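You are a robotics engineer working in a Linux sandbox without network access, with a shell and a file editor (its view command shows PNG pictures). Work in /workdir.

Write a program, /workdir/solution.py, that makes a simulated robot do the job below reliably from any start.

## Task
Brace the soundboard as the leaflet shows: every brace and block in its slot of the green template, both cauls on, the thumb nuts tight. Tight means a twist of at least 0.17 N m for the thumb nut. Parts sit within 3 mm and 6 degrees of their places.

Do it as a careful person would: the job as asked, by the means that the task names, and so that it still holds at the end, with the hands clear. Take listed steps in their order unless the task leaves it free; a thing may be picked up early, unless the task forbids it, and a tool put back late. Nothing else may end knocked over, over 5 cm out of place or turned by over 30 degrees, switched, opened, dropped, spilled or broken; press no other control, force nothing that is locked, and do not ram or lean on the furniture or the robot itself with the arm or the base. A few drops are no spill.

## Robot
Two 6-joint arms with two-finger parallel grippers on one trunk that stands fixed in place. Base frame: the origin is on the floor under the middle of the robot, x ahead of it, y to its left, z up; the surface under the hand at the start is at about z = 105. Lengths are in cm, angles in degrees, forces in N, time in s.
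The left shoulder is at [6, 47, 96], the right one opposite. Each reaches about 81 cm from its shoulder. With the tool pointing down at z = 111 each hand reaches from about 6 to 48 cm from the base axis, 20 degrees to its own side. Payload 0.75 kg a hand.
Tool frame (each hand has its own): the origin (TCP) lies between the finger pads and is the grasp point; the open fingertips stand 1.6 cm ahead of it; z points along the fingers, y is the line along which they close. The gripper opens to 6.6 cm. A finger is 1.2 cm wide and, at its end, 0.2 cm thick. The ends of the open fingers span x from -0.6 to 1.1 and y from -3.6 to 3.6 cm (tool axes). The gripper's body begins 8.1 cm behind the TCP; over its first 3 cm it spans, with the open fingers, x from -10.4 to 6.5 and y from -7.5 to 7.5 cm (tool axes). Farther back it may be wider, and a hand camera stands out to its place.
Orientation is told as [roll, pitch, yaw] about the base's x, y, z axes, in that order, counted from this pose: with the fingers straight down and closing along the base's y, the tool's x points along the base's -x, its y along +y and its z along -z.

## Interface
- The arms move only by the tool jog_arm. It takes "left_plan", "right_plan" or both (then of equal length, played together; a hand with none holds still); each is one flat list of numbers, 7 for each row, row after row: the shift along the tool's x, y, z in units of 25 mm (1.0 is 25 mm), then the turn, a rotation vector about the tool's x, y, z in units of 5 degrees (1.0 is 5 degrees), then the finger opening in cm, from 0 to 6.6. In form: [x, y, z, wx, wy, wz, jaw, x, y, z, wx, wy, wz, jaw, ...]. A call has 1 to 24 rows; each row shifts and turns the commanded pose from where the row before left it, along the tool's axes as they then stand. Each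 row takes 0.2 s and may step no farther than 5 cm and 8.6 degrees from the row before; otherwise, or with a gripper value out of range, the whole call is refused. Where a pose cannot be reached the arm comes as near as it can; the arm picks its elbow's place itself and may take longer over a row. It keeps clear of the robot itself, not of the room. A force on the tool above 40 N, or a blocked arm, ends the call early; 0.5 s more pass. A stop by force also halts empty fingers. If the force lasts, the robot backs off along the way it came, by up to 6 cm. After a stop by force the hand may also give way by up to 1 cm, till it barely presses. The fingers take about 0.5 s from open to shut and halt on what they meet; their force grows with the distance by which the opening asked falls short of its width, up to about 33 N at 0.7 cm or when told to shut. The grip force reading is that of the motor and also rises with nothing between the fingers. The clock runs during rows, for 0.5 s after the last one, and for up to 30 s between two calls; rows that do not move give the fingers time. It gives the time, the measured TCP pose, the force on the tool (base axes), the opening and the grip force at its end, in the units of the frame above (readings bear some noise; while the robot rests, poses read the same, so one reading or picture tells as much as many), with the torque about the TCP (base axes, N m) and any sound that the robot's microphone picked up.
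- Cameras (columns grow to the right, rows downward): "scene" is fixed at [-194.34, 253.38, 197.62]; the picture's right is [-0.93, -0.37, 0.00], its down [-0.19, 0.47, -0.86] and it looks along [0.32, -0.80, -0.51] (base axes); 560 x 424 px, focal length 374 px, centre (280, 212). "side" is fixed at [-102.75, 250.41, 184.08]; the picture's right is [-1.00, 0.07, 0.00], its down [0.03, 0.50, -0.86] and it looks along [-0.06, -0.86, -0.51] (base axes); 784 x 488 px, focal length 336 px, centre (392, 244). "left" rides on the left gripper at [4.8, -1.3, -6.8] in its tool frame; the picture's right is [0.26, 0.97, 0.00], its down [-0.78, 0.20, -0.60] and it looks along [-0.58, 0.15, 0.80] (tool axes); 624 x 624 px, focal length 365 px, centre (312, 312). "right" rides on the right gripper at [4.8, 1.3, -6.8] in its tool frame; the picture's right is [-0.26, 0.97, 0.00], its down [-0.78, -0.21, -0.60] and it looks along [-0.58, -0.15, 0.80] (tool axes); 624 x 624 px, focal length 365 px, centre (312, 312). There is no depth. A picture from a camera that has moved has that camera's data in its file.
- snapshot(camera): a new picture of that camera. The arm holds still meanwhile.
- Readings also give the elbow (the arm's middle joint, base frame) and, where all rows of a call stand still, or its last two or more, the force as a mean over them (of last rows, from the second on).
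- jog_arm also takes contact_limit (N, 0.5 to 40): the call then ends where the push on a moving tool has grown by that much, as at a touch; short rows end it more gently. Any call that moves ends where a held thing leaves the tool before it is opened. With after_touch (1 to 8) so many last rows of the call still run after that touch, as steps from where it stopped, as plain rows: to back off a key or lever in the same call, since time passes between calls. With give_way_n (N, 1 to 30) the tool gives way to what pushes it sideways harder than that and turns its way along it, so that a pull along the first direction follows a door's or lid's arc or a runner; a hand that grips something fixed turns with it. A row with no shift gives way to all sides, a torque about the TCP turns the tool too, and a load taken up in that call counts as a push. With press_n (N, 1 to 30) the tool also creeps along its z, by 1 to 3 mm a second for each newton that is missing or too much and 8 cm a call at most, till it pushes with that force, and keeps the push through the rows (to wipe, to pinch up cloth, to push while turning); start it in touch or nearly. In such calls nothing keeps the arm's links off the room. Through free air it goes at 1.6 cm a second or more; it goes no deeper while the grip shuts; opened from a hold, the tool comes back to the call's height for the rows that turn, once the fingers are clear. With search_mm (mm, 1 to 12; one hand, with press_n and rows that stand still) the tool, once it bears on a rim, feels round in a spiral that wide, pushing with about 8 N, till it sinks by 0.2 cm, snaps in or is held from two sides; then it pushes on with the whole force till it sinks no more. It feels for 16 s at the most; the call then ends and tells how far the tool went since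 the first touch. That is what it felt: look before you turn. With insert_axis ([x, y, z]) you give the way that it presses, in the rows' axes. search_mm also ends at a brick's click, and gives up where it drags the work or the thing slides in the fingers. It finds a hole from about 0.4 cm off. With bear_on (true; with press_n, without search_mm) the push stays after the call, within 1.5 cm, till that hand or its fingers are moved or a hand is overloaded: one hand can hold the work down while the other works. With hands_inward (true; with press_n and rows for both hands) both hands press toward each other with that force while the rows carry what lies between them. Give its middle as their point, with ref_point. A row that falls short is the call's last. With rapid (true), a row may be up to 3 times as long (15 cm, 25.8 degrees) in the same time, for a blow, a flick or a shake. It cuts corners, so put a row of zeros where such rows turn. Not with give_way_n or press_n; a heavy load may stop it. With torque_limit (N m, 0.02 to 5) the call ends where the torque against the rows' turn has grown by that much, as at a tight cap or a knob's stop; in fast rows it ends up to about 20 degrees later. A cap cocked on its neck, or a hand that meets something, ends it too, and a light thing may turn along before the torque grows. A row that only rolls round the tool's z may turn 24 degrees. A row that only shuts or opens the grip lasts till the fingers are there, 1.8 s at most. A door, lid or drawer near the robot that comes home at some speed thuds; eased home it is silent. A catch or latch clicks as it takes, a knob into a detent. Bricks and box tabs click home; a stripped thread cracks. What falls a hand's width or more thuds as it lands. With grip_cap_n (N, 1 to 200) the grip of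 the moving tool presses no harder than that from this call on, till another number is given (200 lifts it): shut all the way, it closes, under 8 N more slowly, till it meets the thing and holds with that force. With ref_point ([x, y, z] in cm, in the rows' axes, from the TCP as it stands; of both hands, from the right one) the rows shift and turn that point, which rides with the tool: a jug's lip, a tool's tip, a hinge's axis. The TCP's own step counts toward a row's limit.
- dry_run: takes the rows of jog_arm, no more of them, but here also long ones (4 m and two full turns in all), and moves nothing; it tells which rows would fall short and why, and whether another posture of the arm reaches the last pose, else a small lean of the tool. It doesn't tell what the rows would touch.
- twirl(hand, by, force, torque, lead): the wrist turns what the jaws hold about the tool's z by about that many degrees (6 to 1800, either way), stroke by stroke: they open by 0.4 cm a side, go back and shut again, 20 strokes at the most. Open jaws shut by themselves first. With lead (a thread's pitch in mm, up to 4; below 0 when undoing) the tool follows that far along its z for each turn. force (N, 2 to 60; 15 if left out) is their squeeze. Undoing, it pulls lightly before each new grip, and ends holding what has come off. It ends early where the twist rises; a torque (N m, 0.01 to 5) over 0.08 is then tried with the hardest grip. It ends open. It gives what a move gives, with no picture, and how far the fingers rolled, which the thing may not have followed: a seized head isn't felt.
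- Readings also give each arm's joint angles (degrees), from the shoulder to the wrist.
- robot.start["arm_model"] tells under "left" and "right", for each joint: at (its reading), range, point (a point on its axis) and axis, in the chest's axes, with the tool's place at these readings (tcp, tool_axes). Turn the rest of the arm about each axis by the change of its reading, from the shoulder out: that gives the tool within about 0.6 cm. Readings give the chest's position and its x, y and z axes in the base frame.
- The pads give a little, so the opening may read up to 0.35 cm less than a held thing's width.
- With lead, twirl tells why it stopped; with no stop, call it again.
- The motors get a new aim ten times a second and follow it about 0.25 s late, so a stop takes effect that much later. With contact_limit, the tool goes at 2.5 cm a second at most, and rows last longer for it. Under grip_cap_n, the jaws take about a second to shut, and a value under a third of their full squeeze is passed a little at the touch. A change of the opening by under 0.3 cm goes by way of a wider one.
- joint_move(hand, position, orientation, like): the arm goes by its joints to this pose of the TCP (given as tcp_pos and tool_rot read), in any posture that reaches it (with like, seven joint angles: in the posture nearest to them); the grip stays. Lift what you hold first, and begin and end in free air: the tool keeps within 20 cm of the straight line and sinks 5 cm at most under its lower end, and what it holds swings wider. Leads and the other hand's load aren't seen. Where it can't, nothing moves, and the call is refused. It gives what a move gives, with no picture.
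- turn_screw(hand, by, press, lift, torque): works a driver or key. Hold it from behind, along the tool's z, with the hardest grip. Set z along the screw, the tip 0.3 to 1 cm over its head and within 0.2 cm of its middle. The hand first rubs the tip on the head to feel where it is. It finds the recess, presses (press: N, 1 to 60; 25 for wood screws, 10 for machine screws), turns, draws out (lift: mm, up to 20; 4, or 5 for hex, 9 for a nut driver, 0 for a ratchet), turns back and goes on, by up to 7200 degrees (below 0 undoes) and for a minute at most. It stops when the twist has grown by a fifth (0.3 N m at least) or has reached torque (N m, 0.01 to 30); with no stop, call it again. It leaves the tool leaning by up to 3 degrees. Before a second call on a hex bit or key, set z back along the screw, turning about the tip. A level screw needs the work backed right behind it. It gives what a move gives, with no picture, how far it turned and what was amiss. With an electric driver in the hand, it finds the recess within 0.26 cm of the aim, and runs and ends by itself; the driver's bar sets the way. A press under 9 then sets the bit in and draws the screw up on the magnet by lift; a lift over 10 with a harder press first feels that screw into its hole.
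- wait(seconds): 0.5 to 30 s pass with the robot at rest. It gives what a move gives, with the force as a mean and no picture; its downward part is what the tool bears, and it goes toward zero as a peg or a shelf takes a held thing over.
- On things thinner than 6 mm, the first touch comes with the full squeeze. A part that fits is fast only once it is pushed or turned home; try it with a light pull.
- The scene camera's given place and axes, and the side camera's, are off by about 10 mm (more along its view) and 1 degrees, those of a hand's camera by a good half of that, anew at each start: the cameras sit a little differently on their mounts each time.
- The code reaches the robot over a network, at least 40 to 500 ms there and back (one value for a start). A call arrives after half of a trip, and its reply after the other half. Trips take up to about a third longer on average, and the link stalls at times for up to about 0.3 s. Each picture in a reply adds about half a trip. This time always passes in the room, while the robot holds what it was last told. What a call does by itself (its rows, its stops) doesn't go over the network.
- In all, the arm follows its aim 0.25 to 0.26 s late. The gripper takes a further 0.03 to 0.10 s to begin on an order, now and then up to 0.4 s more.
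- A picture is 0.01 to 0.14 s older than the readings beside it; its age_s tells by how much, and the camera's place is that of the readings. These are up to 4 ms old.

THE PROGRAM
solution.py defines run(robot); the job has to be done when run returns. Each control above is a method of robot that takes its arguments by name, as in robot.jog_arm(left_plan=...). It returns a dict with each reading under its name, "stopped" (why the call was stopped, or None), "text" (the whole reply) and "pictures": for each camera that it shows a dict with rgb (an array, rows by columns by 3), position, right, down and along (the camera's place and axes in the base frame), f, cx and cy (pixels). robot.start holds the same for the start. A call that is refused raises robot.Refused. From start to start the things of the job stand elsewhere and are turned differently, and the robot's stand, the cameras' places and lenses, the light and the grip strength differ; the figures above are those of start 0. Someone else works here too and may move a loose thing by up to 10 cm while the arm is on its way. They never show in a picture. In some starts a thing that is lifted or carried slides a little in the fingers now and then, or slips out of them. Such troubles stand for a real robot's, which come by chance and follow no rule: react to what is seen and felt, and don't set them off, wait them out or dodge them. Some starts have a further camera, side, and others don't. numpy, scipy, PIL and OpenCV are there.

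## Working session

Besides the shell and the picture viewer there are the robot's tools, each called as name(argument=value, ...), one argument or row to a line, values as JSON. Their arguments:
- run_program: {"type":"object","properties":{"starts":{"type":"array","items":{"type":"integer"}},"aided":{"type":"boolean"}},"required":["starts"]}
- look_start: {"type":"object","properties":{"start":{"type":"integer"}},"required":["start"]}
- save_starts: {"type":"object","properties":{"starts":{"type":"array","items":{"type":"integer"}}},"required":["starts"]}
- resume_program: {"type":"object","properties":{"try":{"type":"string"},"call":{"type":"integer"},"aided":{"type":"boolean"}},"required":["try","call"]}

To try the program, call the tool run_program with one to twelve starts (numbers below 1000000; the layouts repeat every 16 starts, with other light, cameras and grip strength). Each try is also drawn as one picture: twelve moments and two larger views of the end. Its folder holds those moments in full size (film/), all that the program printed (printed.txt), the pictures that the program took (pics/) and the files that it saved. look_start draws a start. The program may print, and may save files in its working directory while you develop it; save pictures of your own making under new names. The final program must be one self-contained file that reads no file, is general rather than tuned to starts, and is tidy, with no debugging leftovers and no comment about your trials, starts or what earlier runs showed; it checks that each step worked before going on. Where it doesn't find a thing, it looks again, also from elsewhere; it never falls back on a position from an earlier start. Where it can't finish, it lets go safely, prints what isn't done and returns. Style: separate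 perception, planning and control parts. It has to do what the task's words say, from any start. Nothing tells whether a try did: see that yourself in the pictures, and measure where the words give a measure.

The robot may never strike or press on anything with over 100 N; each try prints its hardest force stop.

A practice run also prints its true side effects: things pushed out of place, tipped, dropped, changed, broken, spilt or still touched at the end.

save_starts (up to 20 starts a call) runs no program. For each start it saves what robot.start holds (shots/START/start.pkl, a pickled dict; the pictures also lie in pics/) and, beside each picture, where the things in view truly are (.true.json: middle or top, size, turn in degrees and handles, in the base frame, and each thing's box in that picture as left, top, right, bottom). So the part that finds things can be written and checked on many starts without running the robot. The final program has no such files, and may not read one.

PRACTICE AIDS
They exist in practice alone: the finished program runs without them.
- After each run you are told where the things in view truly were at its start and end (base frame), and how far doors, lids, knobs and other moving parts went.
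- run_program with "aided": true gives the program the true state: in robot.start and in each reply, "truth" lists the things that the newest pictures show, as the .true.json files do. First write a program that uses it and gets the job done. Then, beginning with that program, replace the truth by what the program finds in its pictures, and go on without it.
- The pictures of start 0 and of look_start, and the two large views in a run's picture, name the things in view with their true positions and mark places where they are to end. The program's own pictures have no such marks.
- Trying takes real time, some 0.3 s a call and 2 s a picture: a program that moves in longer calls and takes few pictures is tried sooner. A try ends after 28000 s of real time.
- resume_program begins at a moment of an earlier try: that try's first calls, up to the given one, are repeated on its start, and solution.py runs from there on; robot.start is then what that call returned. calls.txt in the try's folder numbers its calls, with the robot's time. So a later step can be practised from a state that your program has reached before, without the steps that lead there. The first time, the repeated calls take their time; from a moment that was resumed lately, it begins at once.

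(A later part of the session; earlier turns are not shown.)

```bash
cd /workdir; cat src/a_geometry.py src/b_vision.py
```

```text
"""Braces a guitar soundboard with two arms.

The program has five parts: geometry (shapes and kinematics), perception (what the hand cameras
show), planning (grasps and paths), control (moving the arms) and the job itself.
Lengths are in cm and angles in degrees. Poses are 4 x 4 matrices in the base frame.
"""
import itertools
from dataclasses import dataclass

import cv2
import numpy as np
from scipy.interpolate import CubicSpline
from scipy.ndimage import binary_closing, label, map_coordinates
from scipy.spatial import ConvexHull
from scipy.spatial.transform import Rotation

# ======================================================================================
# Geometry: poses, solids, the board, the parts and the arms
# ======================================================================================

SIDES = ("left", "right")
SIGN = {"left": 1, "right": -1}
UP = np.array([0.0, 0.0, 1.0])


def other(side):
    return "right" if side == "left" else "left"


def unit(v):
    return v / np.maximum(np.linalg.norm(v, axis=-1, keepdims=True), 1e-12)


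def rot(axis, angle):
    """Rotation matrices about a coordinate axis, for one angle or an array of them."""
    a = np.radians(angle)
    i, j = (axis + 1) % 3, (axis + 2) % 3
    m = np.zeros(np.shape(a) + (3, 3))
    m[..., axis, axis] = 1
    m[..., i, i] = m[..., j, j] = np.cos(a)
    m[..., j, i] = np.sin(a)
    m[..., i, j] = -np.sin(a)
    return m


def turn(vector):
    return Rotation.from_rotvec(vector, degrees=True).as_matrix()


def turn_vector(matrix):
    return Rotation.from_matrix(matrix).as_rotvec(degrees=True)


def pose(position=(0, 0, 0), rotation=np.eye(3)):
    t = np.zeros(np.broadcast_shapes(np.shape(position)[:-1], np.shape(rotation)[:-2]) + (4, 4))
    t[..., :3, :3], t[..., :3, 3], t[..., 3, 3] = rotation, position, 1
    return t


def flat_pose(x, y, z, yaw):
    return pose((x, y, z), rot(2, yaw))


def inverse(t):
    r = np.swapaxes(t[..., :3, :3], -1, -2)
    return pose(-(r @ t[..., :3, 3:])[..., 0], r)


def carry(t, points):
    return np.asarray(points) @ t[:3, :3].T + t[:3, 3]


def carry_all(poses, points):
    return points @ np.swapaxes(poses[..., :3, :3], -1, -2) + poses[..., None, :3, 3]


def shifted(t, shift):
    """The pose moved along the base's axes."""
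    return pose(t[..., :3, 3] + shift, t[..., :3, :3])


def nudged(t, step):
    """The pose shifted by step[:3] and turned by step[3:], in its own axes."""
    return t @ pose(step[..., :3], turn(step[..., 3:]))


def difference(a, b):
    """The step that nudges pose a onto pose b."""
    d = inverse(a) @ b
    return np.concatenate([d[..., :3, 3], turn_vector(d[..., :3, :3])], axis=-1)


def blend(a, b, share):
    share = np.asarray(share, float)[..., None]
    return nudged(a, share * difference(a, b))


def turned_about(t, point, angles):
    """The pose turned clockwise about the vertical through a point."""
    return pose(point, rot(2, -np.asarray(angles))) @ shifted(t, -point)


def yaw_of(t):
    return np.degrees(np.arctan2(t[1, 0], t[0, 0]))


def tilt_of(t):
    return np.degrees(np.arccos(np.clip(t[2, 2], -1, 1)))


def laid_flat(t, height):
    return flat_pose(*t[:2, 3], height, yaw_of(t))


class Solid:
    """A convex body, given by its corners."""

    def __init__(self, corners, planes=None):
        self.corners = np.asarray(corners, float)
        self.planes = np.unique(ConvexHull(self.corners).equations.round(6), axis=0) if planes is None else planes

    def moved(self, t):
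        normals = self.planes[:, :3] @ t[:3, :3].T
        return Solid(carry(t, self.corners), np.c_[normals, self.planes[:, 3] - normals @ t[:3, 3]])

    def clearance(self, points):
        """A lower bound of each point's distance; negative inside."""
        return (points @ self.planes[:, :3].T + self.planes[:, 3]).max(axis=-1)

    def hides(self, eye, points, margin=0.0):
        """Which points lie behind the body, widened by a margin that leaves the eye outside it."""
        start = self.planes[:, :3] @ eye + self.planes[:, 3]
        start -= min(margin, start.max() - 0.2)
        rate = (points - eye) @ self.planes[:, :3].T
        rate[np.abs(rate) < 1e-9] = 1e-9
        at = -start / rate
        enter = np.where(rate < 0, at, 0).max(axis=-1)
        leave = np.where(rate > 0, at, 1).min(axis=-1)
        return np.maximum(enter, 0) < np.minimum(leave, 1)


def box(x, y, z):
    return Solid(list(itertools.product(x, y, z)))


def cylinder(radius, bottom, top, centre=(0, 0), facets=24):
    a = np.linspace(0, 2 * np.pi, facets, endpoint=False)
    return Solid([(centre[0] + radius * np.cos(b), centre[1] + radius * np.sin(b), z) for b in a for z in (bottom, top)])


def skin(solid, spacing):
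    """Points spread over a convex body's surface."""
    points = [solid.corners]
    for a, b, c in solid.corners[ConvexHull(solid.corners).simplices]:
        n = int(np.ceil(max(np.linalg.norm(a - b), np.linalg.norm(a - c), np.linalg.norm(b - c)) / spacing * 2))
        points.append([(i * a + j * b + (n - i - j) * c) / n for i in range(n + 1) for j in range(n + 1 - i)])
    points = np.vstack(points)
    return points[np.unique(np.round(points / spacing), axis=0, return_index=True)[1]]


# --- The arms ---------------------------------------------------------------------------

CHEST = np.array([0.0, 0.0, 96.0])
TOOL_DOWN = np.diag([-1.0, 1.0, -1.0])
FLANGE = np.array([[0.0, 0, 1], [0, 1, 0], [-1, 0, 0]])
UPPER_ARM = np.array([6.0, 0.0, 30.0])
FOREARM, HAND = 30.0, 20.0
JOINT_LOW = np.array([-175.0, -104, 13, -175, -105, -175])
JOINT_HIGH = np.array([175.0, 70, 178, 175, 126, 175])
PAD_X, TIP_Z = 0.315, 1.6


def shoulder(side):
    return np.array([6.0, 47.0 * SIGN[side], 96.0])


def arm_chain(side, q):
    """Elbow, wrist and tool pose for joint angles q (..., 6)."""
    s = SIGN[side]
    upper = rot(2, -s * q[..., 0]) @ rot(1, q[..., 1])
    elbow = shoulder(side) + upper @ UPPER_ARM
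    fore = upper @ rot(1, q[..., 2] - 90)
    wrist = elbow + FOREARM * fore[..., 0]
    hand = fore @ rot(0, -s * q[..., 3]) @ rot(1, q[..., 4]) @ rot(0, -s * q[..., 5])
    return elbow, wrist, pose(wrist + HAND * hand[..., 0], hand @ FLANGE)


def forward(side, q):
    return arm_chain(side, q)[2]


def backward(side, t):
    """Joint angles for tool poses, and how much farther the wrist could still reach."""
    s = SIGN[side]
    wrist = t[..., :3, 3] - HAND * t[..., :3, 2] - shoulder(side)
    upper, crook = np.linalg.norm(UPPER_ARM), np.arctan2(UPPER_ARM[0], UPPER_ARM[2])
    distance = np.linalg.norm(wrist, axis=-1)
    bend = np.arccos(np.clip((distance ** 2 - upper ** 2 - FOREARM ** 2) / (2 * upper * FOREARM), -1, 1))
    lean = (np.arctan2(np.hypot(wrist[..., 0], wrist[..., 1]), wrist[..., 2])
            - np.arctan2(FOREARM * np.sin(bend), upper + FOREARM * np.cos(bend)))
    heading = np.arctan2(wrist[..., 1], wrist[..., 0])
    fore = rot(2, np.degrees(heading)) @ rot(1, np.degrees(lean + bend) - 90)
    m = np.swapaxes(fore, -1, -2) @ t[..., :3, :3] @ FLANGE.T
    q = [-s * heading, lean - crook, bend + crook, -s * np.arctan2(m[..., 1, 0], -m[..., 2, 0]),
         np.arccos(np.clip(m[..., 0, 0], -1, 1)), -s * np.arctan2(m[..., 0, 1], m[..., 0, 2])]
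    return np.degrees(np.stack(q, axis=-1)), upper + FOREARM - distance


def jacobian(side, q):
    """How the tool moves (shift, turn; its own axes) for one degree of each joint."""
    return difference(forward(side, q), forward(side, q + 0.01 * np.eye(6))).T / 0.01


def tool_pose(position, yaw=0.0, lean=0.0, roll=0.0):
    """Fingers down, then leaning outward along the yaw direction."""
    return pose(position, rot(2, yaw) @ rot(1, -np.asarray(lean)) @ rot(0, roll) @ TOOL_DOWN)


def camera_mount(side):
    s = SIGN[side]
    axes = np.array([[0.2568 * s, 0.9665, 0], [-0.7749, 0.2060 * s, -0.5975], [-0.5776, 0.1532 * s, 0.8019]])
    return pose((4.775, -1.275 * s, -6.76), Rotation.from_matrix(axes.T).as_matrix())


FINGER_WEDGE = Solid([(0.805, 0, 1.6), (-0.175, 0, 1.6), (0.805, 0.177, 1.6), (-0.175, 0.177, 1.6),
                      (1.45, 0.5, -3.4), (-1.93, 0.5, -3.4), (1.83, 2.38, -3.4), (-1.93, 2.38, -3.4)])
FINGER_ROOT = Solid([(x, y, z) for y in (0.5, 3.0) for x, z in
                     ((1.8, -3.3), (3.0, -4.2), (3.6, -5.5), (3.6, -8.2), (-3.2, -8.2), (-1.95, -3.3))])


def finger_solids(gap, shape=FINGER_WEDGE):
    """Both fingers in the tool's axes."""
    return [shape.moved(pose((0, s * gap / 2, 0), np.diag([1.0, s, 1.0]))) for s in (1, -1)]


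# --- The board and the parts ---------------------------------------------------------------

TABLE_Z, BOARD_Z, FLOOR_Z, TEMPLATE_Z = 80.0, 82.0, 82.35, 82.7
SLOT_DEPTH = TEMPLATE_Z - FLOOR_Z
COLLAR_Z, STUD_TOP_Z = 83.92, 86.5
STUDS = [(-13.8, -2.0), (13.8, -2.0), (-13.8, -14.2), (13.8, -14.2)]
SOUND_HOLE = (0.0, -9.0, 3.58)
OUTLINE_RADII = [20.28, 20.32, 20.40, 20.53, 20.68, 20.79, 20.81, 20.71, 20.45, 20.08, 19.57, 18.96, 18.23,
                 17.41, 16.53, 15.59, 14.63, 13.66, 12.80, 12.12, 11.65, 11.42, 11.41, 11.66, 12.27, 13.47,
                 15.29, 17.15, 18.65, 19.77, 20.57, 21.08, 21.33, 21.42, 21.40, 21.34, 21.30]
SLOT_PLAY = (0.16, 0.10)


@dataclass(eq=False)
class Kind:
    """A kind of part. Its own frame lies in the middle of its foot, x along its length, towards its notch."""
    name: str
    family: str
    size: tuple
    count: int = 1
    notch: float = 0.0

    def __post_init__(self):
        length, width, height = self.size
        self.slim = self.family in ("brace", "caul")
        self.profile = [(-length / 2, height), (length / 2, height)]
        if self.family == "brace":
            flat = length / 2 - min(3.5, 0.22 * length)
            self.profile = [(-length / 2, 0.6 * height), (-flat, height), (flat, height), (length / 2, 0.6 * height)]
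        section = self.profile + [(length / 2, 0), (-length / 2, 0)]
        self.solid = Solid([(x, y, z) for y in (-width / 2, width / 2) for x, z in section])
        if self.family == "nut":
            self.solid = Solid(np.vstack([cylinder(*c).corners for c in ((0.7, 0, height), (1.22, 0.55, 1.3), (1.15, 1, height))]))


LOWER_CROSS = Kind("lower cross brace", "brace", (27.5, 0.9, 1.6), notch=3.25)
UPPER_CROSS = Kind("upper cross brace", "brace", (25.5, 0.9, 1.6), notch=2.25)
SHOULDER_BAR = Kind("shoulder bar", "brace", (18.5, 0.9, 1.6))
LONG_TONE_BAR = Kind("long tone bar", "brace", (15.0, 0.8, 1.3))
SHORT_TONE_BAR = Kind("short tone bar", "brace", (12.0, 0.8, 1.3))
FINGER_BRACE = Kind("finger brace", "brace", (6.2, 0.8, 1.3), 2)
SHORT_BRACE = Kind("short brace", "brace", (4.2, 0.8, 1.3), 4)
NECK_BLOCK = Kind("neck block", "block", (5.5, 3.0, 6.0))
TAIL_BLOCK = Kind("tail block", "block", (5.0, 1.8, 6.5))
CAUL = Kind("caul", "caul", (31.0, 2.2, 1.4), 2)
NUT = Kind("thumb nut", "nut", (2.5, 2.5, 1.4), 4)
KINDS = [LOWER_CROSS, UPPER_CROSS, SHOULDER_BAR, LONG_TONE_BAR, SHORT_TONE_BAR, FINGER_BRACE, SHORT_BRACE,
         NECK_BLOCK, TAIL_BLOCK, CAUL, NUT]
PART_SKIN = {kind: skin(kind.solid, 1.0) for kind in KINDS}

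# The slots in the board's frame: kind, x, y and direction.
SLOTS = [(LOWER_CROSS, -2.298, 0.298, -45), (UPPER_CROSS, 1.591, -0.409, -135),
         (LONG_TONE_BAR, -1.39, 8.795, -21), (SHORT_TONE_BAR, 2.205, 12.29, -21), (SHOULDER_BAR, 0, -14.2, 0),
         (FINGER_BRACE, 6.364, -2, -45), (FINGER_BRACE, -6.364, -2, 45),
         (SHORT_BRACE, 9.19, 2.243, -45), (SHORT_BRACE, -9.19, 2.243, 45),
         (SHORT_BRACE, 5, -11, 90), (SHORT_BRACE, -5, -11, 90),
         (NECK_BLOCK, 0, -18.3, 0), (TAIL_BLOCK, 0, 17.9, 0)]

# Every place that takes a part, in the leaflet's order: the slots, then the cauls, then the nuts.
PLACES = ([(kind, flat_pose(x, y, FLOOR_Z, yaw)) for kind, x, y, yaw in SLOTS]
          + [(CAUL, flat_pose(0, y, COLLAR_Z, 0)) for _, y in STUDS[::2]]
          + [(NUT, flat_pose(x, y, COLLAR_Z + CAUL.size[2], 0)) for x, y in STUDS])


NUT_RUN, NUT_TURN = 0.53, 2180.0    # how far a nut sinks, and about how far it turns, from the top of its thread to the caul


def nut_place(number, turned):
    return shifted(PLACES[number][1], UP * NUT_RUN * np.clip(1 - turned / NUT_TURN, 0, 1))


def template_outline(step=1.5):
    """Points on the template's outer edge, and their outward normals."""
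    radius = CubicSpline(np.linspace(0, 180, len(OUTLINE_RADII)), OUTLINE_RADII, bc_type="clamped")

    def at(a):
        return np.c_[np.sin(np.radians(a)), np.cos(np.radians(a))] * radius(np.abs(a))[:, None]

    a = np.arange(-180 + step / 2, 180, step)
    along = unit(at(a + 0.01) - at(a - 0.01))
    return at(a), np.c_[-along[:, 1], along[:, 0]]


def template_edges():
    """Points on every edge of the template, normals that point into the green, and slot numbers."""
    points, normals = template_outline(1.0)
    spokes = rot(2, np.arange(0, 360, 5))[:, :2, 0]
    points, normals = [points, SOUND_HOLE[:2] + SOUND_HOLE[2] * spokes], [-normals, spokes]
    owner = [np.full(len(points[0]) + len(spokes), -1)]
    for number, (kind, x, y, yaw) in enumerate(SLOTS):
        play = SLOT_PLAY[::-1] if kind.family == "block" else SLOT_PLAY
        half = (np.array(kind.size[:2]) + play) / 2
        for axis, s in itertools.product((0, 1), (1, -1)):
            span = half[1 - axis] - 0.25
            local = np.zeros((max(3, int(span / 0.2)), 2))
            local[:, axis], local[:, 1 - axis] = s * half[axis], np.linspace(-span, span, len(local))
            world = local @ rot(2, yaw)[:2, :2].T + (x, y)
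            world = world[np.linalg.norm(world - (0, -2), axis=1) > 1.2]
            points.append(world)
            normals.append(np.tile(s * rot(2, yaw)[:2, axis], (len(world), 1)))
            owner.append(np.full(len(world), number))
    return np.vstack(points), np.vstack(normals), np.concatenate(owner)


def on_green(points):
    """Which points, given in the board's frame, lie over the template and not over one of its openings."""
    flat = points[..., :2]
    bearing = np.degrees(np.abs(np.arctan2(flat[..., 0], flat[..., 1])))
    green = np.linalg.norm(flat, axis=-1) < np.interp(bearing, np.linspace(0, 180, len(OUTLINE_RADII)), OUTLINE_RADII)
    green &= np.linalg.norm(flat - SOUND_HOLE[:2], axis=-1) > SOUND_HOLE[2]
    for kind, x, y, yaw in SLOTS:
        green &= (np.abs((flat - (x, y)) @ rot(2, yaw)[:2, :2]) > np.array(kind.size[:2]) / 2 + 0.08).any(axis=-1)
    return green


STUD_SOLIDS = [s for c in STUDS for s in (cylinder(0.75, BOARD_Z, COLLAR_Z, c, 8), cylinder(0.3, COLLAR_Z, STUD_TOP_Z, c, 8))]
BOARD_HALF, FOOT_X, FOOT_Y = 16.8, 13.6, 19.5
BOARD_SOLID = box((-BOARD_HALF, BOARD_HALF), (-23.0, 22.0), (TABLE_Z, BOARD_Z))


# ======================================================================================
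# Perception: fitting known shapes to the edges in a picture
# ======================================================================================

class View:
    """One picture of a hand camera, with the arm's state when it was taken."""
< truncated lines 362-444 >
... where the image falls (or its colour changes) most steeply, and by how much per pixel."""
    offsets = np.arange(-np.ceil(reach) - 1.5, np.ceil(reach) + 1.51, 0.5)
    profile = sample(image, pixels[:, None] + normals[:, None] * offsets[:, None])
    fall = profile[:, :-2] - profile[:, 2:]
    fall = (fall[:, :-2] + 2 * fall[:, 1:-1] + fall[:, 2:]) / 4
    fall = np.linalg.norm(fall, axis=2) if image.ndim == 3 else fall
    offsets = offsets[2:-2]
    best = (fall * (1 - 0.3 * (offsets / (reach + 1)) ** 2))[:, 1:-1].argmax(axis=1) + 1
    a, b, c = (fall[np.arange(len(best)), best + k] for k in (-1, 0, 1))
    found = offsets[best] + 0.25 * np.clip((a - c) / np.minimum(a - 2 * b + c, -1e-6), -1, 1)
    return pixels + normals * found[:, None], np.where((b >= a) & (b >= c), b, 0)


def outline_points(view, corners, spacing, camera=None, wanted=None):
    """Points on the outline of a convex body as the camera sees it, with outward normals in the picture."""
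    pixels = view.project(corners, camera)
    ring = cv2.convexHull(pixels.astype(np.float32), returnPoints=False)[:, 0]
    points, normals = [np.zeros((0, 3))], [np.zeros((0, 2))]
    for i, j in zip(ring, np.roll(ring, -1)):
        edge = pixels[j] - pixels[i]
        length = np.linalg.norm(edge)
        if length < 2 or (wanted and not wanted(i, j)):
            continue
        normal = np.array([edge[1], -edge[0]]) / length
        normal *= np.sign(normal @ (pixels[i] - pixels[ring].mean(axis=0)))
        count = int(np.clip(max(length / spacing, min(3, length / 3)), 1, 80))
        inset = min(0.5, 2.0 / length)
        share = inset + (1 - 2 * inset) * (np.arange(count) + 0.5) / count
        points.append(corners[i] + share[:, None] * (corners[j] - corners[i]))
        normals.append(np.tile(normal, (count, 1)))
    return np.vstack(points), np.vstack(normals)


def robust_fit(misfit, start, scale, prior=None, rounds=4):
    """Least squares that shrugs off outliers. The prior is an information matrix about zero.

    Gives the values, the information that the data hold about them, and the final misfits.
    """
    x = np.array(start, float)
    prior = 1e-6 * np.eye(len(x)) if prior is None else prior
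    for _ in range(rounds):
        r = misfit(x)
        slope = np.array([misfit(x + 1e-3 * e) - r for e in np.eye(len(x))]).T / 1e-3
        weight = 1 / (1 + (r / scale) ** 2) / scale ** 2
        information = slope.T @ (slope * weight[:, None])
        x -= np.linalg.solve(information + prior, slope.T @ (r * weight) + prior @ x)
    return x, information, misfit(x)


def prior_of(*spreads):
    return np.diag(1.0 / np.square(np.hstack(spreads)))


TEMPLATE_EDGES = template_edges()
MAP_SCALE, MAP_HALF = 10, 45


def outline_distance_map():
    """Distance to the template's outer edge on a grid in the board's frame; negative inside."""
    inside = np.zeros((2 * MAP_HALF * MAP_SCALE,) * 2, np.uint8)
    cv2.fillPoly(inside, [np.round((template_outline()[0] + MAP_HALF) * MAP_SCALE - 0.5).astype(np.int32)], 1)
    return (cv2.distanceTransform(1 - inside, cv2.DIST_L2, 5) - cv2.distanceTransform(inside, cv2.DIST_L2, 5)) / MAP_SCALE


OUTLINE_DISTANCE = outline_distance_map()


def green_patches(view):
    """The large green areas of a picture, with their slots closed, and where the fingers are."""
    r, g, b = view.channels(1.0)
    green = view.green()
    dark = cv2.morphologyEx(((np.maximum(r, b) < 80) & ~green).astype(np.uint8), cv2.MORPH_OPEN, np.ones((11, 11)))
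    fingers = cv2.dilate(dark & view.finger_mask(1.2), np.ones((15, 15))) > 0
    solid = cv2.morphologyEx((green & ~fingers).astype(np.uint8), cv2.MORPH_OPEN, np.ones((5, 5)))
    count, labels, stats, _ = cv2.connectedComponentsWithStats(solid)
    areas = stats[1:, cv2.CC_STAT_AREA]
    large = np.isin(labels, 1 + np.flatnonzero(areas > max(1500, 0.1 * areas.max(initial=0))))
    return cv2.morphologyEx(large.astype(np.uint8), cv2.MORPH_CLOSE, np.ones((15, 15))), fingers


def spot_board(view):
    """A rough pose of the board from the green in one picture, or None."""
    patches, fingers = green_patches(view)
    rows, columns = np.mgrid[8:view.size[1]:16, 8:view.size[0]:16].reshape(2, -1)
    ground = view.on_plane(np.c_[columns, rows], TEMPLATE_Z)[:, :2]
    usable = ~fingers[rows, columns] & (np.linalg.norm(ground - (55, 0), axis=1) < 50)
    ground, green = ground[usable], patches[rows, columns][usable] > 0
    if green.sum() < 40:
        return None
    best, steps = (-np.inf, None), np.arange(-14, 14.1, 2.0)
    places = ground[green].mean(axis=0) + np.array(list(itertools.product(steps, steps)))
    for yaw in range(-180, 180, 10):
        local = (ground - places[:, None]) @ rot(2, yaw)[:2, :2]
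        depth = np.clip(sample(OUTLINE_DISTANCE, (local + MAP_HALF) * MAP_SCALE), -2, 2)
        score = (depth * np.where(green, -1, 1)).mean(axis=1)
        if score.max() > best[0]:
            best = score.max(), flat_pose(*places[score.argmax()], 0, yaw)
    return best[1]


def align_outline(view, camera, prior):
    """Brings the camera (in the board's frame) near its true pose by the green's outer edge."""
    patches, fingers = green_patches(view)
    contours = cv2.findContours(patches, cv2.RETR_EXTERNAL, cv2.CHAIN_APPROX_NONE)[0]
    if not contours:
        return camera
    pixels = np.vstack(contours)[::4, 0]
    near_finger = cv2.dilate(fingers.astype(np.uint8), np.ones((9, 9)))[pixels[:, 1], pixels[:, 0]] > 0
    pixels = pixels[view.in_frame(pixels, 10) & ~near_finger] + 0.5
    if len(pixels) < 30:
        return camera

    def misfit(step):
        ground = view.on_plane(pixels, TEMPLATE_Z, nudged(camera, step))
        return sample(OUTLINE_DISTANCE, (ground[:, :2] + MAP_HALF) * MAP_SCALE)

    step = np.zeros(6)
    for scale in (2.0, 1.0, 0.5, 0.25):
        step = robust_fit(misfit, step, scale, prior * 10, 5)[0]
    return nudged(camera, step)


@dataclass
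class Sighting:
    """A camera pose measured against the board or against the fingers."""
    side: str
    joints: np.ndarray
    camera: np.ndarray
    covariance: np.ndarray
    on_board: bool


def fit_camera(view, camera, edges, image, reaches, prior, least):
    """Moves a camera pose till known edges lie on the picture's; edges(camera) gives points and normals."""
    step = np.zeros(6)
    for reach in reaches:
        now = nudged(camera, step)
        points, normals = edges(now)
        if len(points) < least:
            return None
        found, strength = find_steps(image, view.project(points, now), normals, reach)
        clear = strength > 5
        if clear.sum() < least:
            return None
        points, normals, found = points[clear], normals[clear], found[clear]
        step, information, left = robust_fit(
            lambda s: ((view.project(points, nudged(camera, s)) - found) * normals).sum(axis=1),
            step, max(0.4, reach / 5), prior, 3)
    if (np.abs(left) < 0.7).sum() < max(least, 0.6 * len(clear)):
        return None
    return nudged(camera, step), np.linalg.inv(information / 8 + 1e-3 * np.eye(6))


def sight_board(view, board, solids, filled, prior, rough=False):
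    """The camera's pose in the board's frame, from the edges of the template. A rough start needs more of them."""
    camera = inverse(board) @ view.camera
    if rough:
        camera = align_outline(view, camera, prior)
    flat, inward, owner = TEMPLATE_EDGES
    free = ~np.isin(owner, filled)
    flat, inward, in_slot = flat[free], np.c_[inward[free], np.zeros(free.sum())], owner[free] >= 0
    fingers = [s.moved(inverse(view.camera)) for s in view.fingers]
    solids = [s.moved(inverse(board)) for s in solids] + STUD_SOLIDS

    def edges(now):
        wall_seen = ((now[:2, 3] - flat) * inward[:, :2]).sum(axis=1) < 0
        points = np.c_[flat, np.where(wall_seen, FLOOR_Z, TEMPLATE_Z)]
        pixels = view.project(points, now)
        along = view.project(points + 0.05 * np.cross(UP, inward), now) - pixels
        normals = unit(np.c_[-along[:, 1], along[:, 0]])
        across = ((view.project(points + 0.5 * inward, now) - pixels) * normals).sum(axis=1)
        sight = unit(points - now[:3, 3])
        hidden_width = (TEMPLATE_Z - FLOOR_Z) * np.abs((sight * inward).sum(axis=1) / sight[:, 2])
        use = view.in_frame(pixels, 8) & (np.abs(across) > 2.5) & (hidden_width * in_slot < 0.6)
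        for solid in solids + [s.moved(now) for s in fingers]:
            use[use] = ~solid.hides(now[:3, 3], points[use], 0.2)
        return points[use], (normals * np.sign(across)[:, None])[use]

    reaches = (14, 9, 6, 4, 2.5, 2) if rough else (7, 4, 2.5, 2)
    least = 90 if rough else np.clip(1.7 * (camera[2, 3] - TEMPLATE_Z), 14, 40)
    fit = fit_camera(view, camera, edges, view.channels()[0], reaches, prior, least)
    return fit and Sighting(view.side, view.joints, *fit, True)


def sight_fingers(view, mount, rough=False):
    """The camera's pose in the tool's frame, from the outlines of the empty fingers."""
    def edges(now):
        found = [outline_points(view, s.corners, 8, now, lambda i, j: min(i, j) < 4) for s in finger_solids(view.gap)]
        points, normals = (np.vstack(x) for x in zip(*found))
        use = (points[:, 2] > -1.9) & view.in_frame(view.project(points, now), 8)
        return points[use], -normals[use]

    brightness = 60 * np.log(view.rgb.max(axis=2).astype(np.float32) + 25)
    if rough:
        shifts = np.array(list(itertools.product(np.arange(-1.8, 1.81, 0.3), repeat=3)))
        smooth = cv2.GaussianBlur(np.minimum(brightness, 300), (0, 0), 4)
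        points, normals = edges(mount)
        pixels = view.project(points - shifts[:, None], mount)
        contrast = sample(smooth, pixels - 8 * normals) - sample(smooth, pixels + 8 * normals)
        mount = shifted(mount, shifts[np.clip(contrast, -30, 30).mean(axis=1).argmax()])
    reaches = (20, 12, 8, 5, 3, 2) if rough else (5, 3, 2)
    fit = fit_camera(view, mount, edges, brightness, reaches, prior_of([0.8] * 3, [0.5] * 3), 25)
    return fit and Sighting(view.side, view.joints, *fit, False)


class Calibration:
    """Where the hands, their cameras and the board truly are.

    Each arm has six joint offsets, a shift of its base and six errors of its camera's mount.
    Then follow two angles by which the robot's stand tilts, and the board's place and turn.
    """
    SPREAD = np.array([1, 1, 1, 4, 4, 4] + [1.0] * 3 + [0.6] * 6)
    BOARD_NOISE = np.diag(np.square([0.03] * 3 + [0.05] * 3))
    FINGER_NOISE = np.diag(np.square([0.03] * 3 + [0.15, 0.15, 0.08]))

    def __init__(self):
        self.values = np.zeros(35)
        self.covariance = np.diag(np.concatenate([self.SPREAD, self.SPREAD, [0.25, 0.25], [10, 10, 15]]) ** 2)
        self.before = self.values, self.covariance
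        self.board_guess = np.eye(4)
        self.sightings = []
        self.nominal_mounts = {side: camera_mount(side) for side in SIDES}

    @staticmethod
    def board_doubt(shift, angle):
        return np.diag(np.r_[np.zeros(32), shift, shift, angle] ** 2)

    def loosen_board(self, shift, angle, guess=None):
        """The board may have moved by about so much: earlier sightings no longer pin it down."""
        if guess is not None:
            step = inverse(self.board_guess) @ guess
            self.values = np.r_[self.values[:32], step[:2, 3], yaw_of(step)]
        self.covariance = self.covariance + self.board_doubt(shift, angle)
        self.before, self.sightings = (self.values, self.covariance), []

    def errors(self, side, values=None):
        values = self.values if values is None else values
        return values[:15] if side == "left" else values[15:30]

    def board(self, values=None):
        x, y, yaw = (self.values if values is None else values)[32:]
        return self.board_guess @ flat_pose(x, y, 0, yaw)

    def mount(self, side, values=None):
        return nudged(self.nominal_mounts[side], self.errors(side, values)[9:])

    def stand(self, values=None):
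        about_x, about_y = (self.values if values is None else values)[30:32]
        return pose(CHEST, rot(0, about_x) @ rot(1, about_y)) @ pose(-CHEST)

    def tool(self, side, joints, values=None):
        errors = self.errors(side, values)
        return self.stand(values) @ shifted(forward(side, joints + errors[:6]), errors[6:9])

    def camera(self, side, joints, values=None):
        return self.tool(side, joints, values) @ self.mount(side, values)

    def joints_for(self, side, tool):
        """The readings at which the tool truly has this pose, and the reach that is left."""
        errors = self.errors(side)
        joints, spare = backward(side, shifted(inverse(self.stand()) @ tool, -errors[6:9]))
        return joints - errors[:6], spare

    def camera_doubt(self, side, joints, shift=0.0, angle=0.0):
        """The covariance of the camera's pose against the board, if the board may also have moved by about so much."""
        def seen(values):
            return inverse(self.board(values)) @ self.camera(side, joints, values)

        slope = difference(seen(self.values), np.array([seen(self.values + 1e-3 * e) for e in np.eye(35)])).T / 1e-3
        return slope @ (self.covariance + self.board_doubt(shift, angle)) @ slope.T + 25 * self.BOARD_NOISE

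    def is_surprising(self, sighting):
        """Whether a sighting lies farther from what was expected than the arm's errors explain."""
        miss = difference(inverse(self.board()) @ self.camera(sighting.side, sighting.joints), sighting.camera)
        return miss @ np.linalg.solve(self.camera_doubt(sighting.side, sighting.joints) + sighting.covariance, miss) > 5

    def add(self, sighting):
        self.sightings.append(sighting)
        groups = []
        for side, on_board in itertools.product(SIDES, (True, False)):
            own = [s for s in self.sightings if s.side == side and s.on_board == on_board]
            if own:
                noise = self.BOARD_NOISE if on_board else self.FINGER_NOISE
                whiten = np.linalg.inv(np.linalg.cholesky(np.array([s.covariance + noise for s in own])))
                groups.append((side, on_board, np.array([s.joints for s in own]), np.array([s.camera for s in own]), whiten))

        def misfit(values):
            parts = []
            for side, on_board, joints, cameras, whiten in groups:
                model = inverse(self.board(values)) @ self.camera(side, joints, values) if on_board else self.mount(side, values)
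                parts.append((whiten @ difference(cameras, model)[..., None]).ravel())
            return np.concatenate(parts)

        centre, prior = self.before[0], np.linalg.inv(self.before[1])
        step = robust_fit(lambda v: misfit(centre + v) / 30, self.values - centre, 1.0, prior / 900, 2)[0]
        step, information, _ = robust_fit(lambda v: misfit(centre + v) / 2.5, step, 1.0, prior / 6.25, 3)
        self.values, self.covariance = centre + step, np.linalg.inv(6.25 * information + prior)
```

```bash
cd /workdir; cat src/c_parts.py
```

```text
# --- The parts ---------------------------------------------------------------------------------

FLAT = (0, 1, 5)
CAUL_HOLE_RADIUS, NUT_HOLE_RADIUS = 0.4, 0.32
NOTCH_HALF = 0.48
BEVEL = 0.1     # by so much the wooden parts' top edges show lower than their tops


@dataclass(eq=False)
class Part:
    kind: Kind
    pose: np.ndarray
    distance: float = np.inf        # from how far its pose was measured
    notch_votes: float = 0.0        # above zero where the notch is seen on the side that the pose says
    slot: int = None                # the number of the place that it has been put in
    turned: float = 0.0             # how far a nut has been screwed on
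    tight: bool = False

    @property
    def placed(self):
        return self.slot is not None

    @property
    def on_bench(self):
        return self.pose[2, 3] < BOARD_Z - 0.5

    @property
    def solid(self):
        return self.kind.solid.moved(self.pose)

    @property
    def centre(self):
        return carry(self.pose, (0, 0, self.kind.size[2] / 2))

    @property
    def core(self):
        """Points along the part's axis, well inside it."""
        half = self.kind.size[0] / 2 - 0.7
        return carry(self.pose, np.linspace((-half, 0, 0.5), (half, 0, 0.5), int(5 * half) + 2))

    def overlaps(self, other_part):
        return min(self.solid.clearance(other_part.core).min(), other_part.solid.clearance(self.core).min()) < -0.05


def part_lines(kind):
    """A part's edges: both ends, the normals of the faces that meet there, and the rise of the face above a foot edge."""
    length, width, height = kind.size
    lines = []

    def circle(x, radius, z):
        spokes = np.array([(np.cos(a), np.sin(a), 0) for a in np.linspace(0, 2 * np.pi, 33 if radius > 1 else 17)])
        for a, b in zip(spokes, spokes[1:]):
            face = UP if z == height else unit(a + b)
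            lines.append(((x, 0, z) + radius * a, (x, 0, z) + radius * b, face, face, height - z))

    if kind.family == "nut":
        circle(0, 1.16, height)
        circle(0, 1.22, 0.55)
        circle(0, NUT_HOLE_RADIUS, height)
        return [np.array(x, float) for x in zip(*lines)]
    profile = np.array(kind.profile) - (0, BEVEL)
    for s in (1, -1):
        y, side, end = s * width / 2, (0, s, 0), (s, 0, 0)
        for (x0, z0), (x1, z1) in zip(profile, profile[1:]):
            lines.append(((x0, y, z0), (x1, y, z1), unit(np.array([z0 - z1, 0, x1 - x0])), side, 0))
        x, z = s * length / 2, profile[0, 1]
        lines.append(((x, -width / 2, z), (x, width / 2, z), UP, end, 0))
        lines.append(((-length / 2, y, 0), (length / 2, y, 0), side, side, z))
        lines.append(((x, -width / 2, 0), (x, width / 2, 0), end, end, z))
        if kind.family == "block":
            lines += [((x, t * width / 2, 0), (x, t * width / 2, z), end, (0, t, 0), 0) for t in (1, -1)]
        if kind.family == "caul":
            circle(s * STUDS[1][0], CAUL_HOLE_RADIUS, height)
    return [np.array(x, float) for x in zip(*lines)]


PART_LINES = {kind: part_lines(kind) for kind in KINDS}


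def part_edges(view, kind, at, solids=(), reach=2.0, sunk=False):
    """Points (in the part's frame) on the edges that the view shows, their normals in the picture, and their lines."""
    a, b, first, second, rise = PART_LINES[kind]
    sight = unit(carry(inverse(at), view.camera[:3, 3]) - (a + b) / 2)
    facing = np.maximum((sight * first).sum(axis=1), (sight * second).sum(axis=1)) > 0.05
    size = np.linalg.norm(b - a, axis=1)
    counts = np.where(size < 0.6, 1, np.maximum(size / 0.25, 5).astype(int)) * facing
    line = np.repeat(np.arange(len(a)), counts)
    share = np.concatenate([0.06 + 0.88 * (np.arange(n) + 0.5) / max(n, 1) for n in counts])
    points = a[line] + share[:, None] * (b - a)[line]
    world = carry(at, points)
    pixels = view.project(world)
    along = view.project(carry(at, points + 0.01 * (b - a)[line])) - pixels
    normals = unit(np.c_[-along[:, 1], along[:, 0]])
    face = np.abs(((view.project(world + rise[line, None] * at[:3, 2]) - pixels) * normals).sum(axis=1))
    use = ((rise[line] == 0) | (face > 2 * reach + 2)) & (np.linalg.norm(along, axis=1) > 0.004)
    if sunk:
        use &= points[:, 2] > TEMPLATE_Z - FLOOR_Z + 0.1
    if kind.notch:
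        use &= np.abs(np.abs(points[:, 0]) - kind.notch) > NOTCH_HALF + 0.2
    use[use] = view.sees(world[use], solids)
    return points[use], normals[use], line[use]


@dataclass
class Fit:
    """A part's pose as fitted to pictures, its standard errors (own axes) and the share of its edges that were found."""
    pose: np.ndarray
    errors: np.ndarray
    agreement: float


def stepped(at, freedoms, values):
    step = np.zeros(np.shape(values)[:-1] + (6,))
    step[..., list(freedoms)] = values
    return nudged(at, step)


def fit_part(kind, guess, views, solids=(), freedoms=FLAT, spread=(0.5, 0.5, 0.5, 5, 5, 5), reaches=(4, 2.5, 2), sunk=False):
    """Moves a part that is already within a few pixels onto the edges in the pictures."""
    prior = prior_of(np.array(spread)[list(freedoms)])
    values = np.zeros(len(freedoms))
    for reach in reaches:
        now = stepped(guess, freedoms, values)
        matches, tried = [], 0
        for view in views:
            points, normals, _ = part_edges(view, kind, now, solids, reach, sunk)
            if len(points):
                found, strength = find_steps(view.colours, view.project(carry(now, points)), normals, reach)
                matches.append((view, *(x[strength > 5] for x in (points, normals, found))))
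                tried += len(points)
        if sum(len(m[1]) for m in matches) < 8:
            return None

        def misfit(x):
            at = stepped(guess, freedoms, x)
            return np.concatenate([((v.project(carry(at, p)) - f) * n).sum(axis=1) for v, p, n, f in matches])

        values, information, left = robust_fit(misfit, values, max(0.6, reach / 4), prior, 3)
    errors = np.zeros(6)
    errors[list(freedoms)] = np.sqrt(np.diag(np.linalg.inv(information / 4 + prior)))
    return Fit(stepped(guess, freedoms, values), errors, (np.abs(left) < 1.2).sum() / tried)


def believed_step(kind, guess, fit, view):
    """The step from a guess to a fit. Along the part it is cut down where an error of height would look the same."""
    step = difference(guess, fit.pose)
    ends = np.array([(s * kind.size[0] / 2, 0, kind.profile[0][1]) for s in (1, -1)])
    sight = (ends - carry(inverse(guess), view.camera[:3, 3]))[view.in_frame(view.project(carry(guess, ends)))]
    slope = np.abs(sight[:, 0] / sight[:, 2]).min(initial=9) * (kind is not NUT)
    step[0] /= 1 + (slope / 1.1) ** 2 + (fit.errors[0] / 0.07) ** 2
    return step


def search_part(kind, guess, view, freedoms, extents, solids=(), sunk=False):
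    """The pose, within so much of the guess, whose edges the picture shows most clearly."""
    grid = np.array(list(itertools.product(np.linspace(-1, 1, 9), repeat=len(freedoms))))
    for shrink, blur in ((1.0, 2.5), (0.3, 1.2)):
        points, normals, _ = part_edges(view, kind, guess, solids, 2.0, sunk)
        if len(points) < 8:
            break
        poses = stepped(guess, freedoms, grid * extents * shrink)
        columns, rows = np.moveaxis(np.clip(view.project(carry_all(poses, points)), 0, view.size - 1).astype(int), -1, 0)
        down, right = np.gradient(cv2.GaussianBlur(view.colours, (0, 0), blur), axis=(0, 1))
        strength = blur * np.linalg.norm(right[rows, columns] * normals[:, :1] + down[rows, columns] * normals[:, 1:], axis=-1)
        score = np.tanh(strength * (view.near_finger[rows, columns] == 0) / 14).mean(axis=1)
        guess = poses[(score * (1 - 0.03 * shrink * (grid ** 2).sum(axis=1))).argmax()]
    return guess


def notch_vote(view, kind, at, solids=()):
    """How much more clearly the notch shows on the side that the pose says than on the other."""
    eye = carry(inverse(at), view.camera[:3, 3])
    contrast = []
    for x in (kind.notch, -kind.notch):
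        along = x + np.arange(-2.0, 2.01, 0.1)
        if kind is LOWER_CROSS:
            points = np.c_[along, np.zeros(len(along)), np.full(len(along), kind.size[2])]
        else:
            points = np.c_[along, np.full(len(along), np.sign(eye[1]) * kind.size[1] / 2), np.full(len(along), 0.45)]
            sight = eye - points[len(points) // 2]
            if abs(sight[1]) * view.focal / (sight @ sight) < 1.5:
                return 0.0
        if not view.sees(carry(at, points), solids).all():
            return 0.0
        colours = np.log(sample(view.colours, view.project(carry(at, points))) + 10)
        inner = np.abs(along - x) < 0.75
        spread = np.linalg.norm(colours - np.median(colours[~inner], axis=0), axis=1)
        contrast.append(np.percentile(spread[inner], 75) - np.percentile(spread[~inner], 60))
    return float(np.clip((contrast[0] - contrast[1]) / 0.2, -1, 1))


def tints(view):
    """Red and blue against green, and the brightness, as logarithms."""
    r, g, b = (np.log(c + 4) for c in view.channels(0.8))
    return np.dstack([r - g, b - g, g])


def bench_samples(view):
    """The tints of pixels that may be the bench."""
    t = tints(view)[::6, ::6].reshape(-1, 3)
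    return t[(t[:, 0] > 0.05) & (t[:, 1] < -0.28) & (t[:, 2] > 3.8)]


def bench_tint(samples):
    """The commonest of the tints."""
    centre = np.median(samples, axis=0)
    for width in (0.15, 0.08, 0.05):
        centre = np.median(samples[np.abs(samples[:, 1] - centre[1]) < width], axis=0)
    return centre


class Colouring:
    """A picture sorted by colour, measured against the bench's."""

    def __init__(self, view, bench, solids):
        red, blue, light = np.moveaxis(tints(view) - bench, 2, 0)
        self.view, self.blue, self.light = view, blue, light
        self.tints = np.dstack([red, blue, light])
        self.hidden = view.finger_mask(0.2)
        for solid in solids:
            self.hidden |= view.silhouette(solid)
        self.bare = (np.abs(blue) < 0.09) & (np.abs(red) < 0.12) & (light > -0.9) & ~self.hidden
        level = np.median(light[self.bare]) if self.bare.any() else 0.0
        self.light -= level
        on_bench = np.zeros(red.shape, np.uint8)
        area = cv2.morphologyEx(self.bare.astype(np.uint8), cv2.MORPH_OPEN, np.ones((7, 7)))
        if area.any():
            cv2.fillConvexPoly(on_bench, cv2.convexHull(cv2.findNonZero(area)), 1)
        wood = ((blue > 0.1) | (self.light < -0.85)) & (red > np.where(self.light > 0.2, -0.45, -0.25))
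        self.covered = self.hidden.copy()
        self.hidden |= cv2.erode(on_bench, np.ones((7, 7))) == 0
        self.red = cv2.morphologyEx((wood & (red > 0.045) & (self.light > -1.0) | (red > 0.13)).astype(np.uint8),
                                    cv2.MORPH_OPEN, np.ones((5, 5))) > 0
        rest = ((wood | (blue < -0.12)) & ~(cv2.dilate(self.red.astype(np.uint8), np.ones((5, 5))) > 0)).astype(np.uint8)
        inland = cv2.erode(on_bench, np.ones((41, 41))) > 0
        broad = cv2.morphologyEx(cv2.morphologyEx(rest, cv2.MORPH_CLOSE, np.ones((3, 3))) & ~self.hidden, cv2.MORPH_OPEN, np.ones((9, 9)))
        self.rest = np.where(inland, rest, broad) > 0

    def blobs(self):
        """Each patch that may be a part, whether it has the blocks' red, and whether all of its length shows."""
        for mask, red in ((self.red, True), (self.rest, False)):
            cover = (self.covered | (self.red & (not red))).astype(np.uint8)
            cover = cv2.dilate(cover, np.ones((9, 9)), borderValue=1)
            mask = cv2.morphologyEx((mask & ~self.hidden).astype(np.uint8), cv2.MORPH_OPEN, np.ones((3, 3)))
            count, labels, stats, _ = cv2.connectedComponentsWithStats(cv2.morphologyEx(mask, cv2.MORPH_CLOSE, np.ones((3, 3))))
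            for n in range(1, count):
                if 60 < stats[n, cv2.CC_STAT_AREA] < 90000:
                    pixels = np.argwhere(labels == n)
                    spread = pixels - pixels.mean(axis=0)
                    along = spread @ np.linalg.eigh(spread.T @ spread)[1][:, 1]
                    cut = cover[tuple(pixels.T)] > 0
                    at_end = (along < along.min() + 5) | (along > along.max() - 5) | red
                    yield labels == n, red, (cut & at_end).sum() < 3 + 0.02 * len(pixels) * red and cut.mean() < 0.3


def along_axis(colouring, at, reach, known):
    """Places along a slim part's axis, their pixels, and which of them look like those within the known reach."""
    along = np.arange(-reach, reach, 0.2)
    pixels = colouring.view.project(carry(at, along[:, None] * (1, 0, 0) + 0.6 * UP))
    shown = colouring.view.in_frame(pixels) & ~marked(colouring.covered, pixels)
    colours, core = sample(colouring.tints, pixels), shown & (np.abs(along) < known)
    if not core.any():
        return along, pixels, shown, core
    return along, pixels, shown, shown & (np.abs(colours - np.median(colours[core], axis=0)) < (0.08, 0.1, 0.35)).all(axis=1)


def wrong_length(colouring, part):
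    """Over what length the bench shows where a slim part should lie, or its colour goes on beyond its ends."""
    half = part.kind.size[0] / 2
    along, pixels, shown, alike = along_axis(colouring, part.pose, half + 3, half - 0.6)
    beyond = alike & ~marked(colouring.view.silhouette(part.solid), pixels)
    wrong = np.where(np.abs(along) < half, shown & marked(colouring.bare, pixels), beyond)
    return 0.2 * (wrong & (np.abs(np.abs(along) - half) > 0.5)).sum()


def footprint(view, blob, height):
    """The middle, length, width and direction of a patch, taken to lie at that height."""
    pixels = cv2.findNonZero(blob.astype(np.uint8))[:, 0] + 0.5
    (x, y), (a, b), yaw = cv2.minAreaRect(view.on_plane(pixels, height)[:, :2].astype(np.float32))
    return x, y, max(a, b), min(a, b), yaw + (90 if b > a else 0)


def blob_guesses(colouring, blob, red):
    """The kinds and poses that a patch's size and colour allow."""
    if red:
        x, y, length, _, _ = footprint(colouring.view, blob, TABLE_Z + 3.0)
        if 3.5 < length < 22:
            return [(kind, flat_pose(x, y, TABLE_Z, yaw)) for kind in (NECK_BLOCK, TAIL_BLOCK) for yaw in range(0, 180, 30)]
        return []
    x, y, length, width, yaw = footprint(colouring.view, blob, TABLE_Z + 0.7)
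    bright = np.percentile(colouring.light[blob], 85) > 0.12
    brassy = (colouring.blue[blob] < -0.12).mean()
    kinds = [k for k in KINDS if k.family == ("brace" if bright else "caul") and -1.2 < length - k.size[0] < 2.5 and brassy < 0.2]
    if 2 < width and length < 6 and (bright or brassy > 0.2):
        kinds.append(NUT)
    return [(kind, flat_pose(x, y, TABLE_Z, yaw)) for kind in kinds]


def fit_blob(colouring, blob, kind, guess):
    """Lays a part's outline on a patch's. Gives the pose and the share of their areas that they have in common."""
    view = colouring.view
    image = cv2.GaussianBlur(blob.astype(np.float32) * 100, (0, 0), 1.2)
    scale = view.focal / np.linalg.norm(guess[:3, 3] - view.camera[:3, 3])
    values = np.zeros(3)
    for reach in (1.2, 0.8, 0.5, 0.3) if kind.family == "block" else (0.7, 0.35):
        now = stepped(guess, FLAT, values)
        points, normals = outline_points(view, kind.solid.moved(now).corners, 4)
        pixels = view.project(points)
        found, strength = find_steps(image, pixels, normals, max(2.0, reach * scale))
        use = (strength > 8) & ~marked(colouring.hidden, found + 3 * normals)
        if use.sum() < 6:
            return guess, 0.0
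        points, normals, found = carry(inverse(now), points[use]), normals[use], found[use]
        values = robust_fit(lambda x: ((view.project(carry(stepped(guess, FLAT, x), points)) - found) * normals).sum(axis=1),
                            values, max(1.0, reach * scale / 2), prior_of(2, 2, 40), 2)[0]
    at = stepped(guess, FLAT, values)
    shown = view.silhouette(kind.solid.moved(at)) & ~colouring.hidden
    return at, (shown & blob).sum() / (shown | blob).sum()


def match_blob(colouring, blob, red):
    """The part whose outline is that of a patch, if there is one."""
    tries = [(*fit_blob(colouring, blob, kind, guess), kind) for kind, guess in blob_guesses(colouring, blob, red)]
    at, overlap, kind = max(tries, key=lambda t: t[1], default=(None, 0, None))
    fit = overlap > 0.68 and fit_part(kind, at, [colouring.view])
    if fit and fit.agreement > 0.58:
        part = Part(kind, fit.pose)
        return part if not kind.slim or wrong_length(colouring, part) < 0.7 else None
    return None


def trace_blob(colouring, blob):
    """Finds a slim part by following its colour along its axis, where its patch runs over or into the bench's edge."""
    view = colouring.view
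    pale = cv2.morphologyEx((blob & (colouring.blue > 0.2) & (colouring.light > 0.12)).astype(np.uint8), cv2.MORPH_OPEN, np.ones((3, 3)))
    _, labels, stats, _ = cv2.connectedComponentsWithStats(pale)
    pieces = [(labels == n, "brace") for n in 1 + np.argsort(-stats[1:, cv2.CC_STAT_AREA])[:2]] + [(blob, "caul")]
    for piece, family in pieces:
        x, y, length, width, yaw = footprint(view, piece, TABLE_Z + 1.1)
        if length < 2.5 * width or not 0.5 < width < 4:
            continue
        at = flat_pose(x, y, TABLE_Z, yaw)
        along, _, shown, alike = along_axis(colouring, at, 32, length / 2)
        stretches = label(binary_closing(alike, np.ones(8)))[0]
        stretch = np.flatnonzero((stretches == stretches[len(along) // 2]) & (stretches > 0))
        if not len(stretch) or not shown[stretch[0] - 4:stretch[-1] + 5].all():
            continue
        for kind in KINDS:
            if kind.family == family and -0.8 < np.ptp(along[stretch]) - kind.size[0] < 1.1:
                guess = search_part(kind, at @ pose((along[stretch].mean(), 0, 0)), view, FLAT, (0.5, 0.5, 30 / length))
                fit = fit_part(kind, guess, [view])
                if fit and fit.agreement > 0.72:
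                    return Part(kind, fit.pose)
    return None


def spot_parts(colouring):
    """The loose parts that a picture shows from end to end, and where on the bench it shows other patches."""
    view, parts, glimpses = colouring.view, [], []
    for blob, red, whole in colouring.blobs():
        part = (whole and match_blob(colouring, blob, red)) or (not red and blob.sum() > 250 and trace_blob(colouring, blob))
        if part:
            part.distance = np.linalg.norm(part.pose[:3, 3] - view.camera[:3, 3])
            part.notch_votes = notch_vote(view, part.kind, part.pose) if part.kind.notch else 0.0
            parts.append(part)
        else:
            core = cv2.morphologyEx(blob.astype(np.uint8), cv2.MORPH_OPEN, np.ones((5, 5)))
            glimpses.append(view.on_plane(np.argwhere(core)[::10, ::-1], TABLE_Z + (3.0 if red else 0.7)))
    return parts, [g for g in glimpses if len(g) > 10]
```

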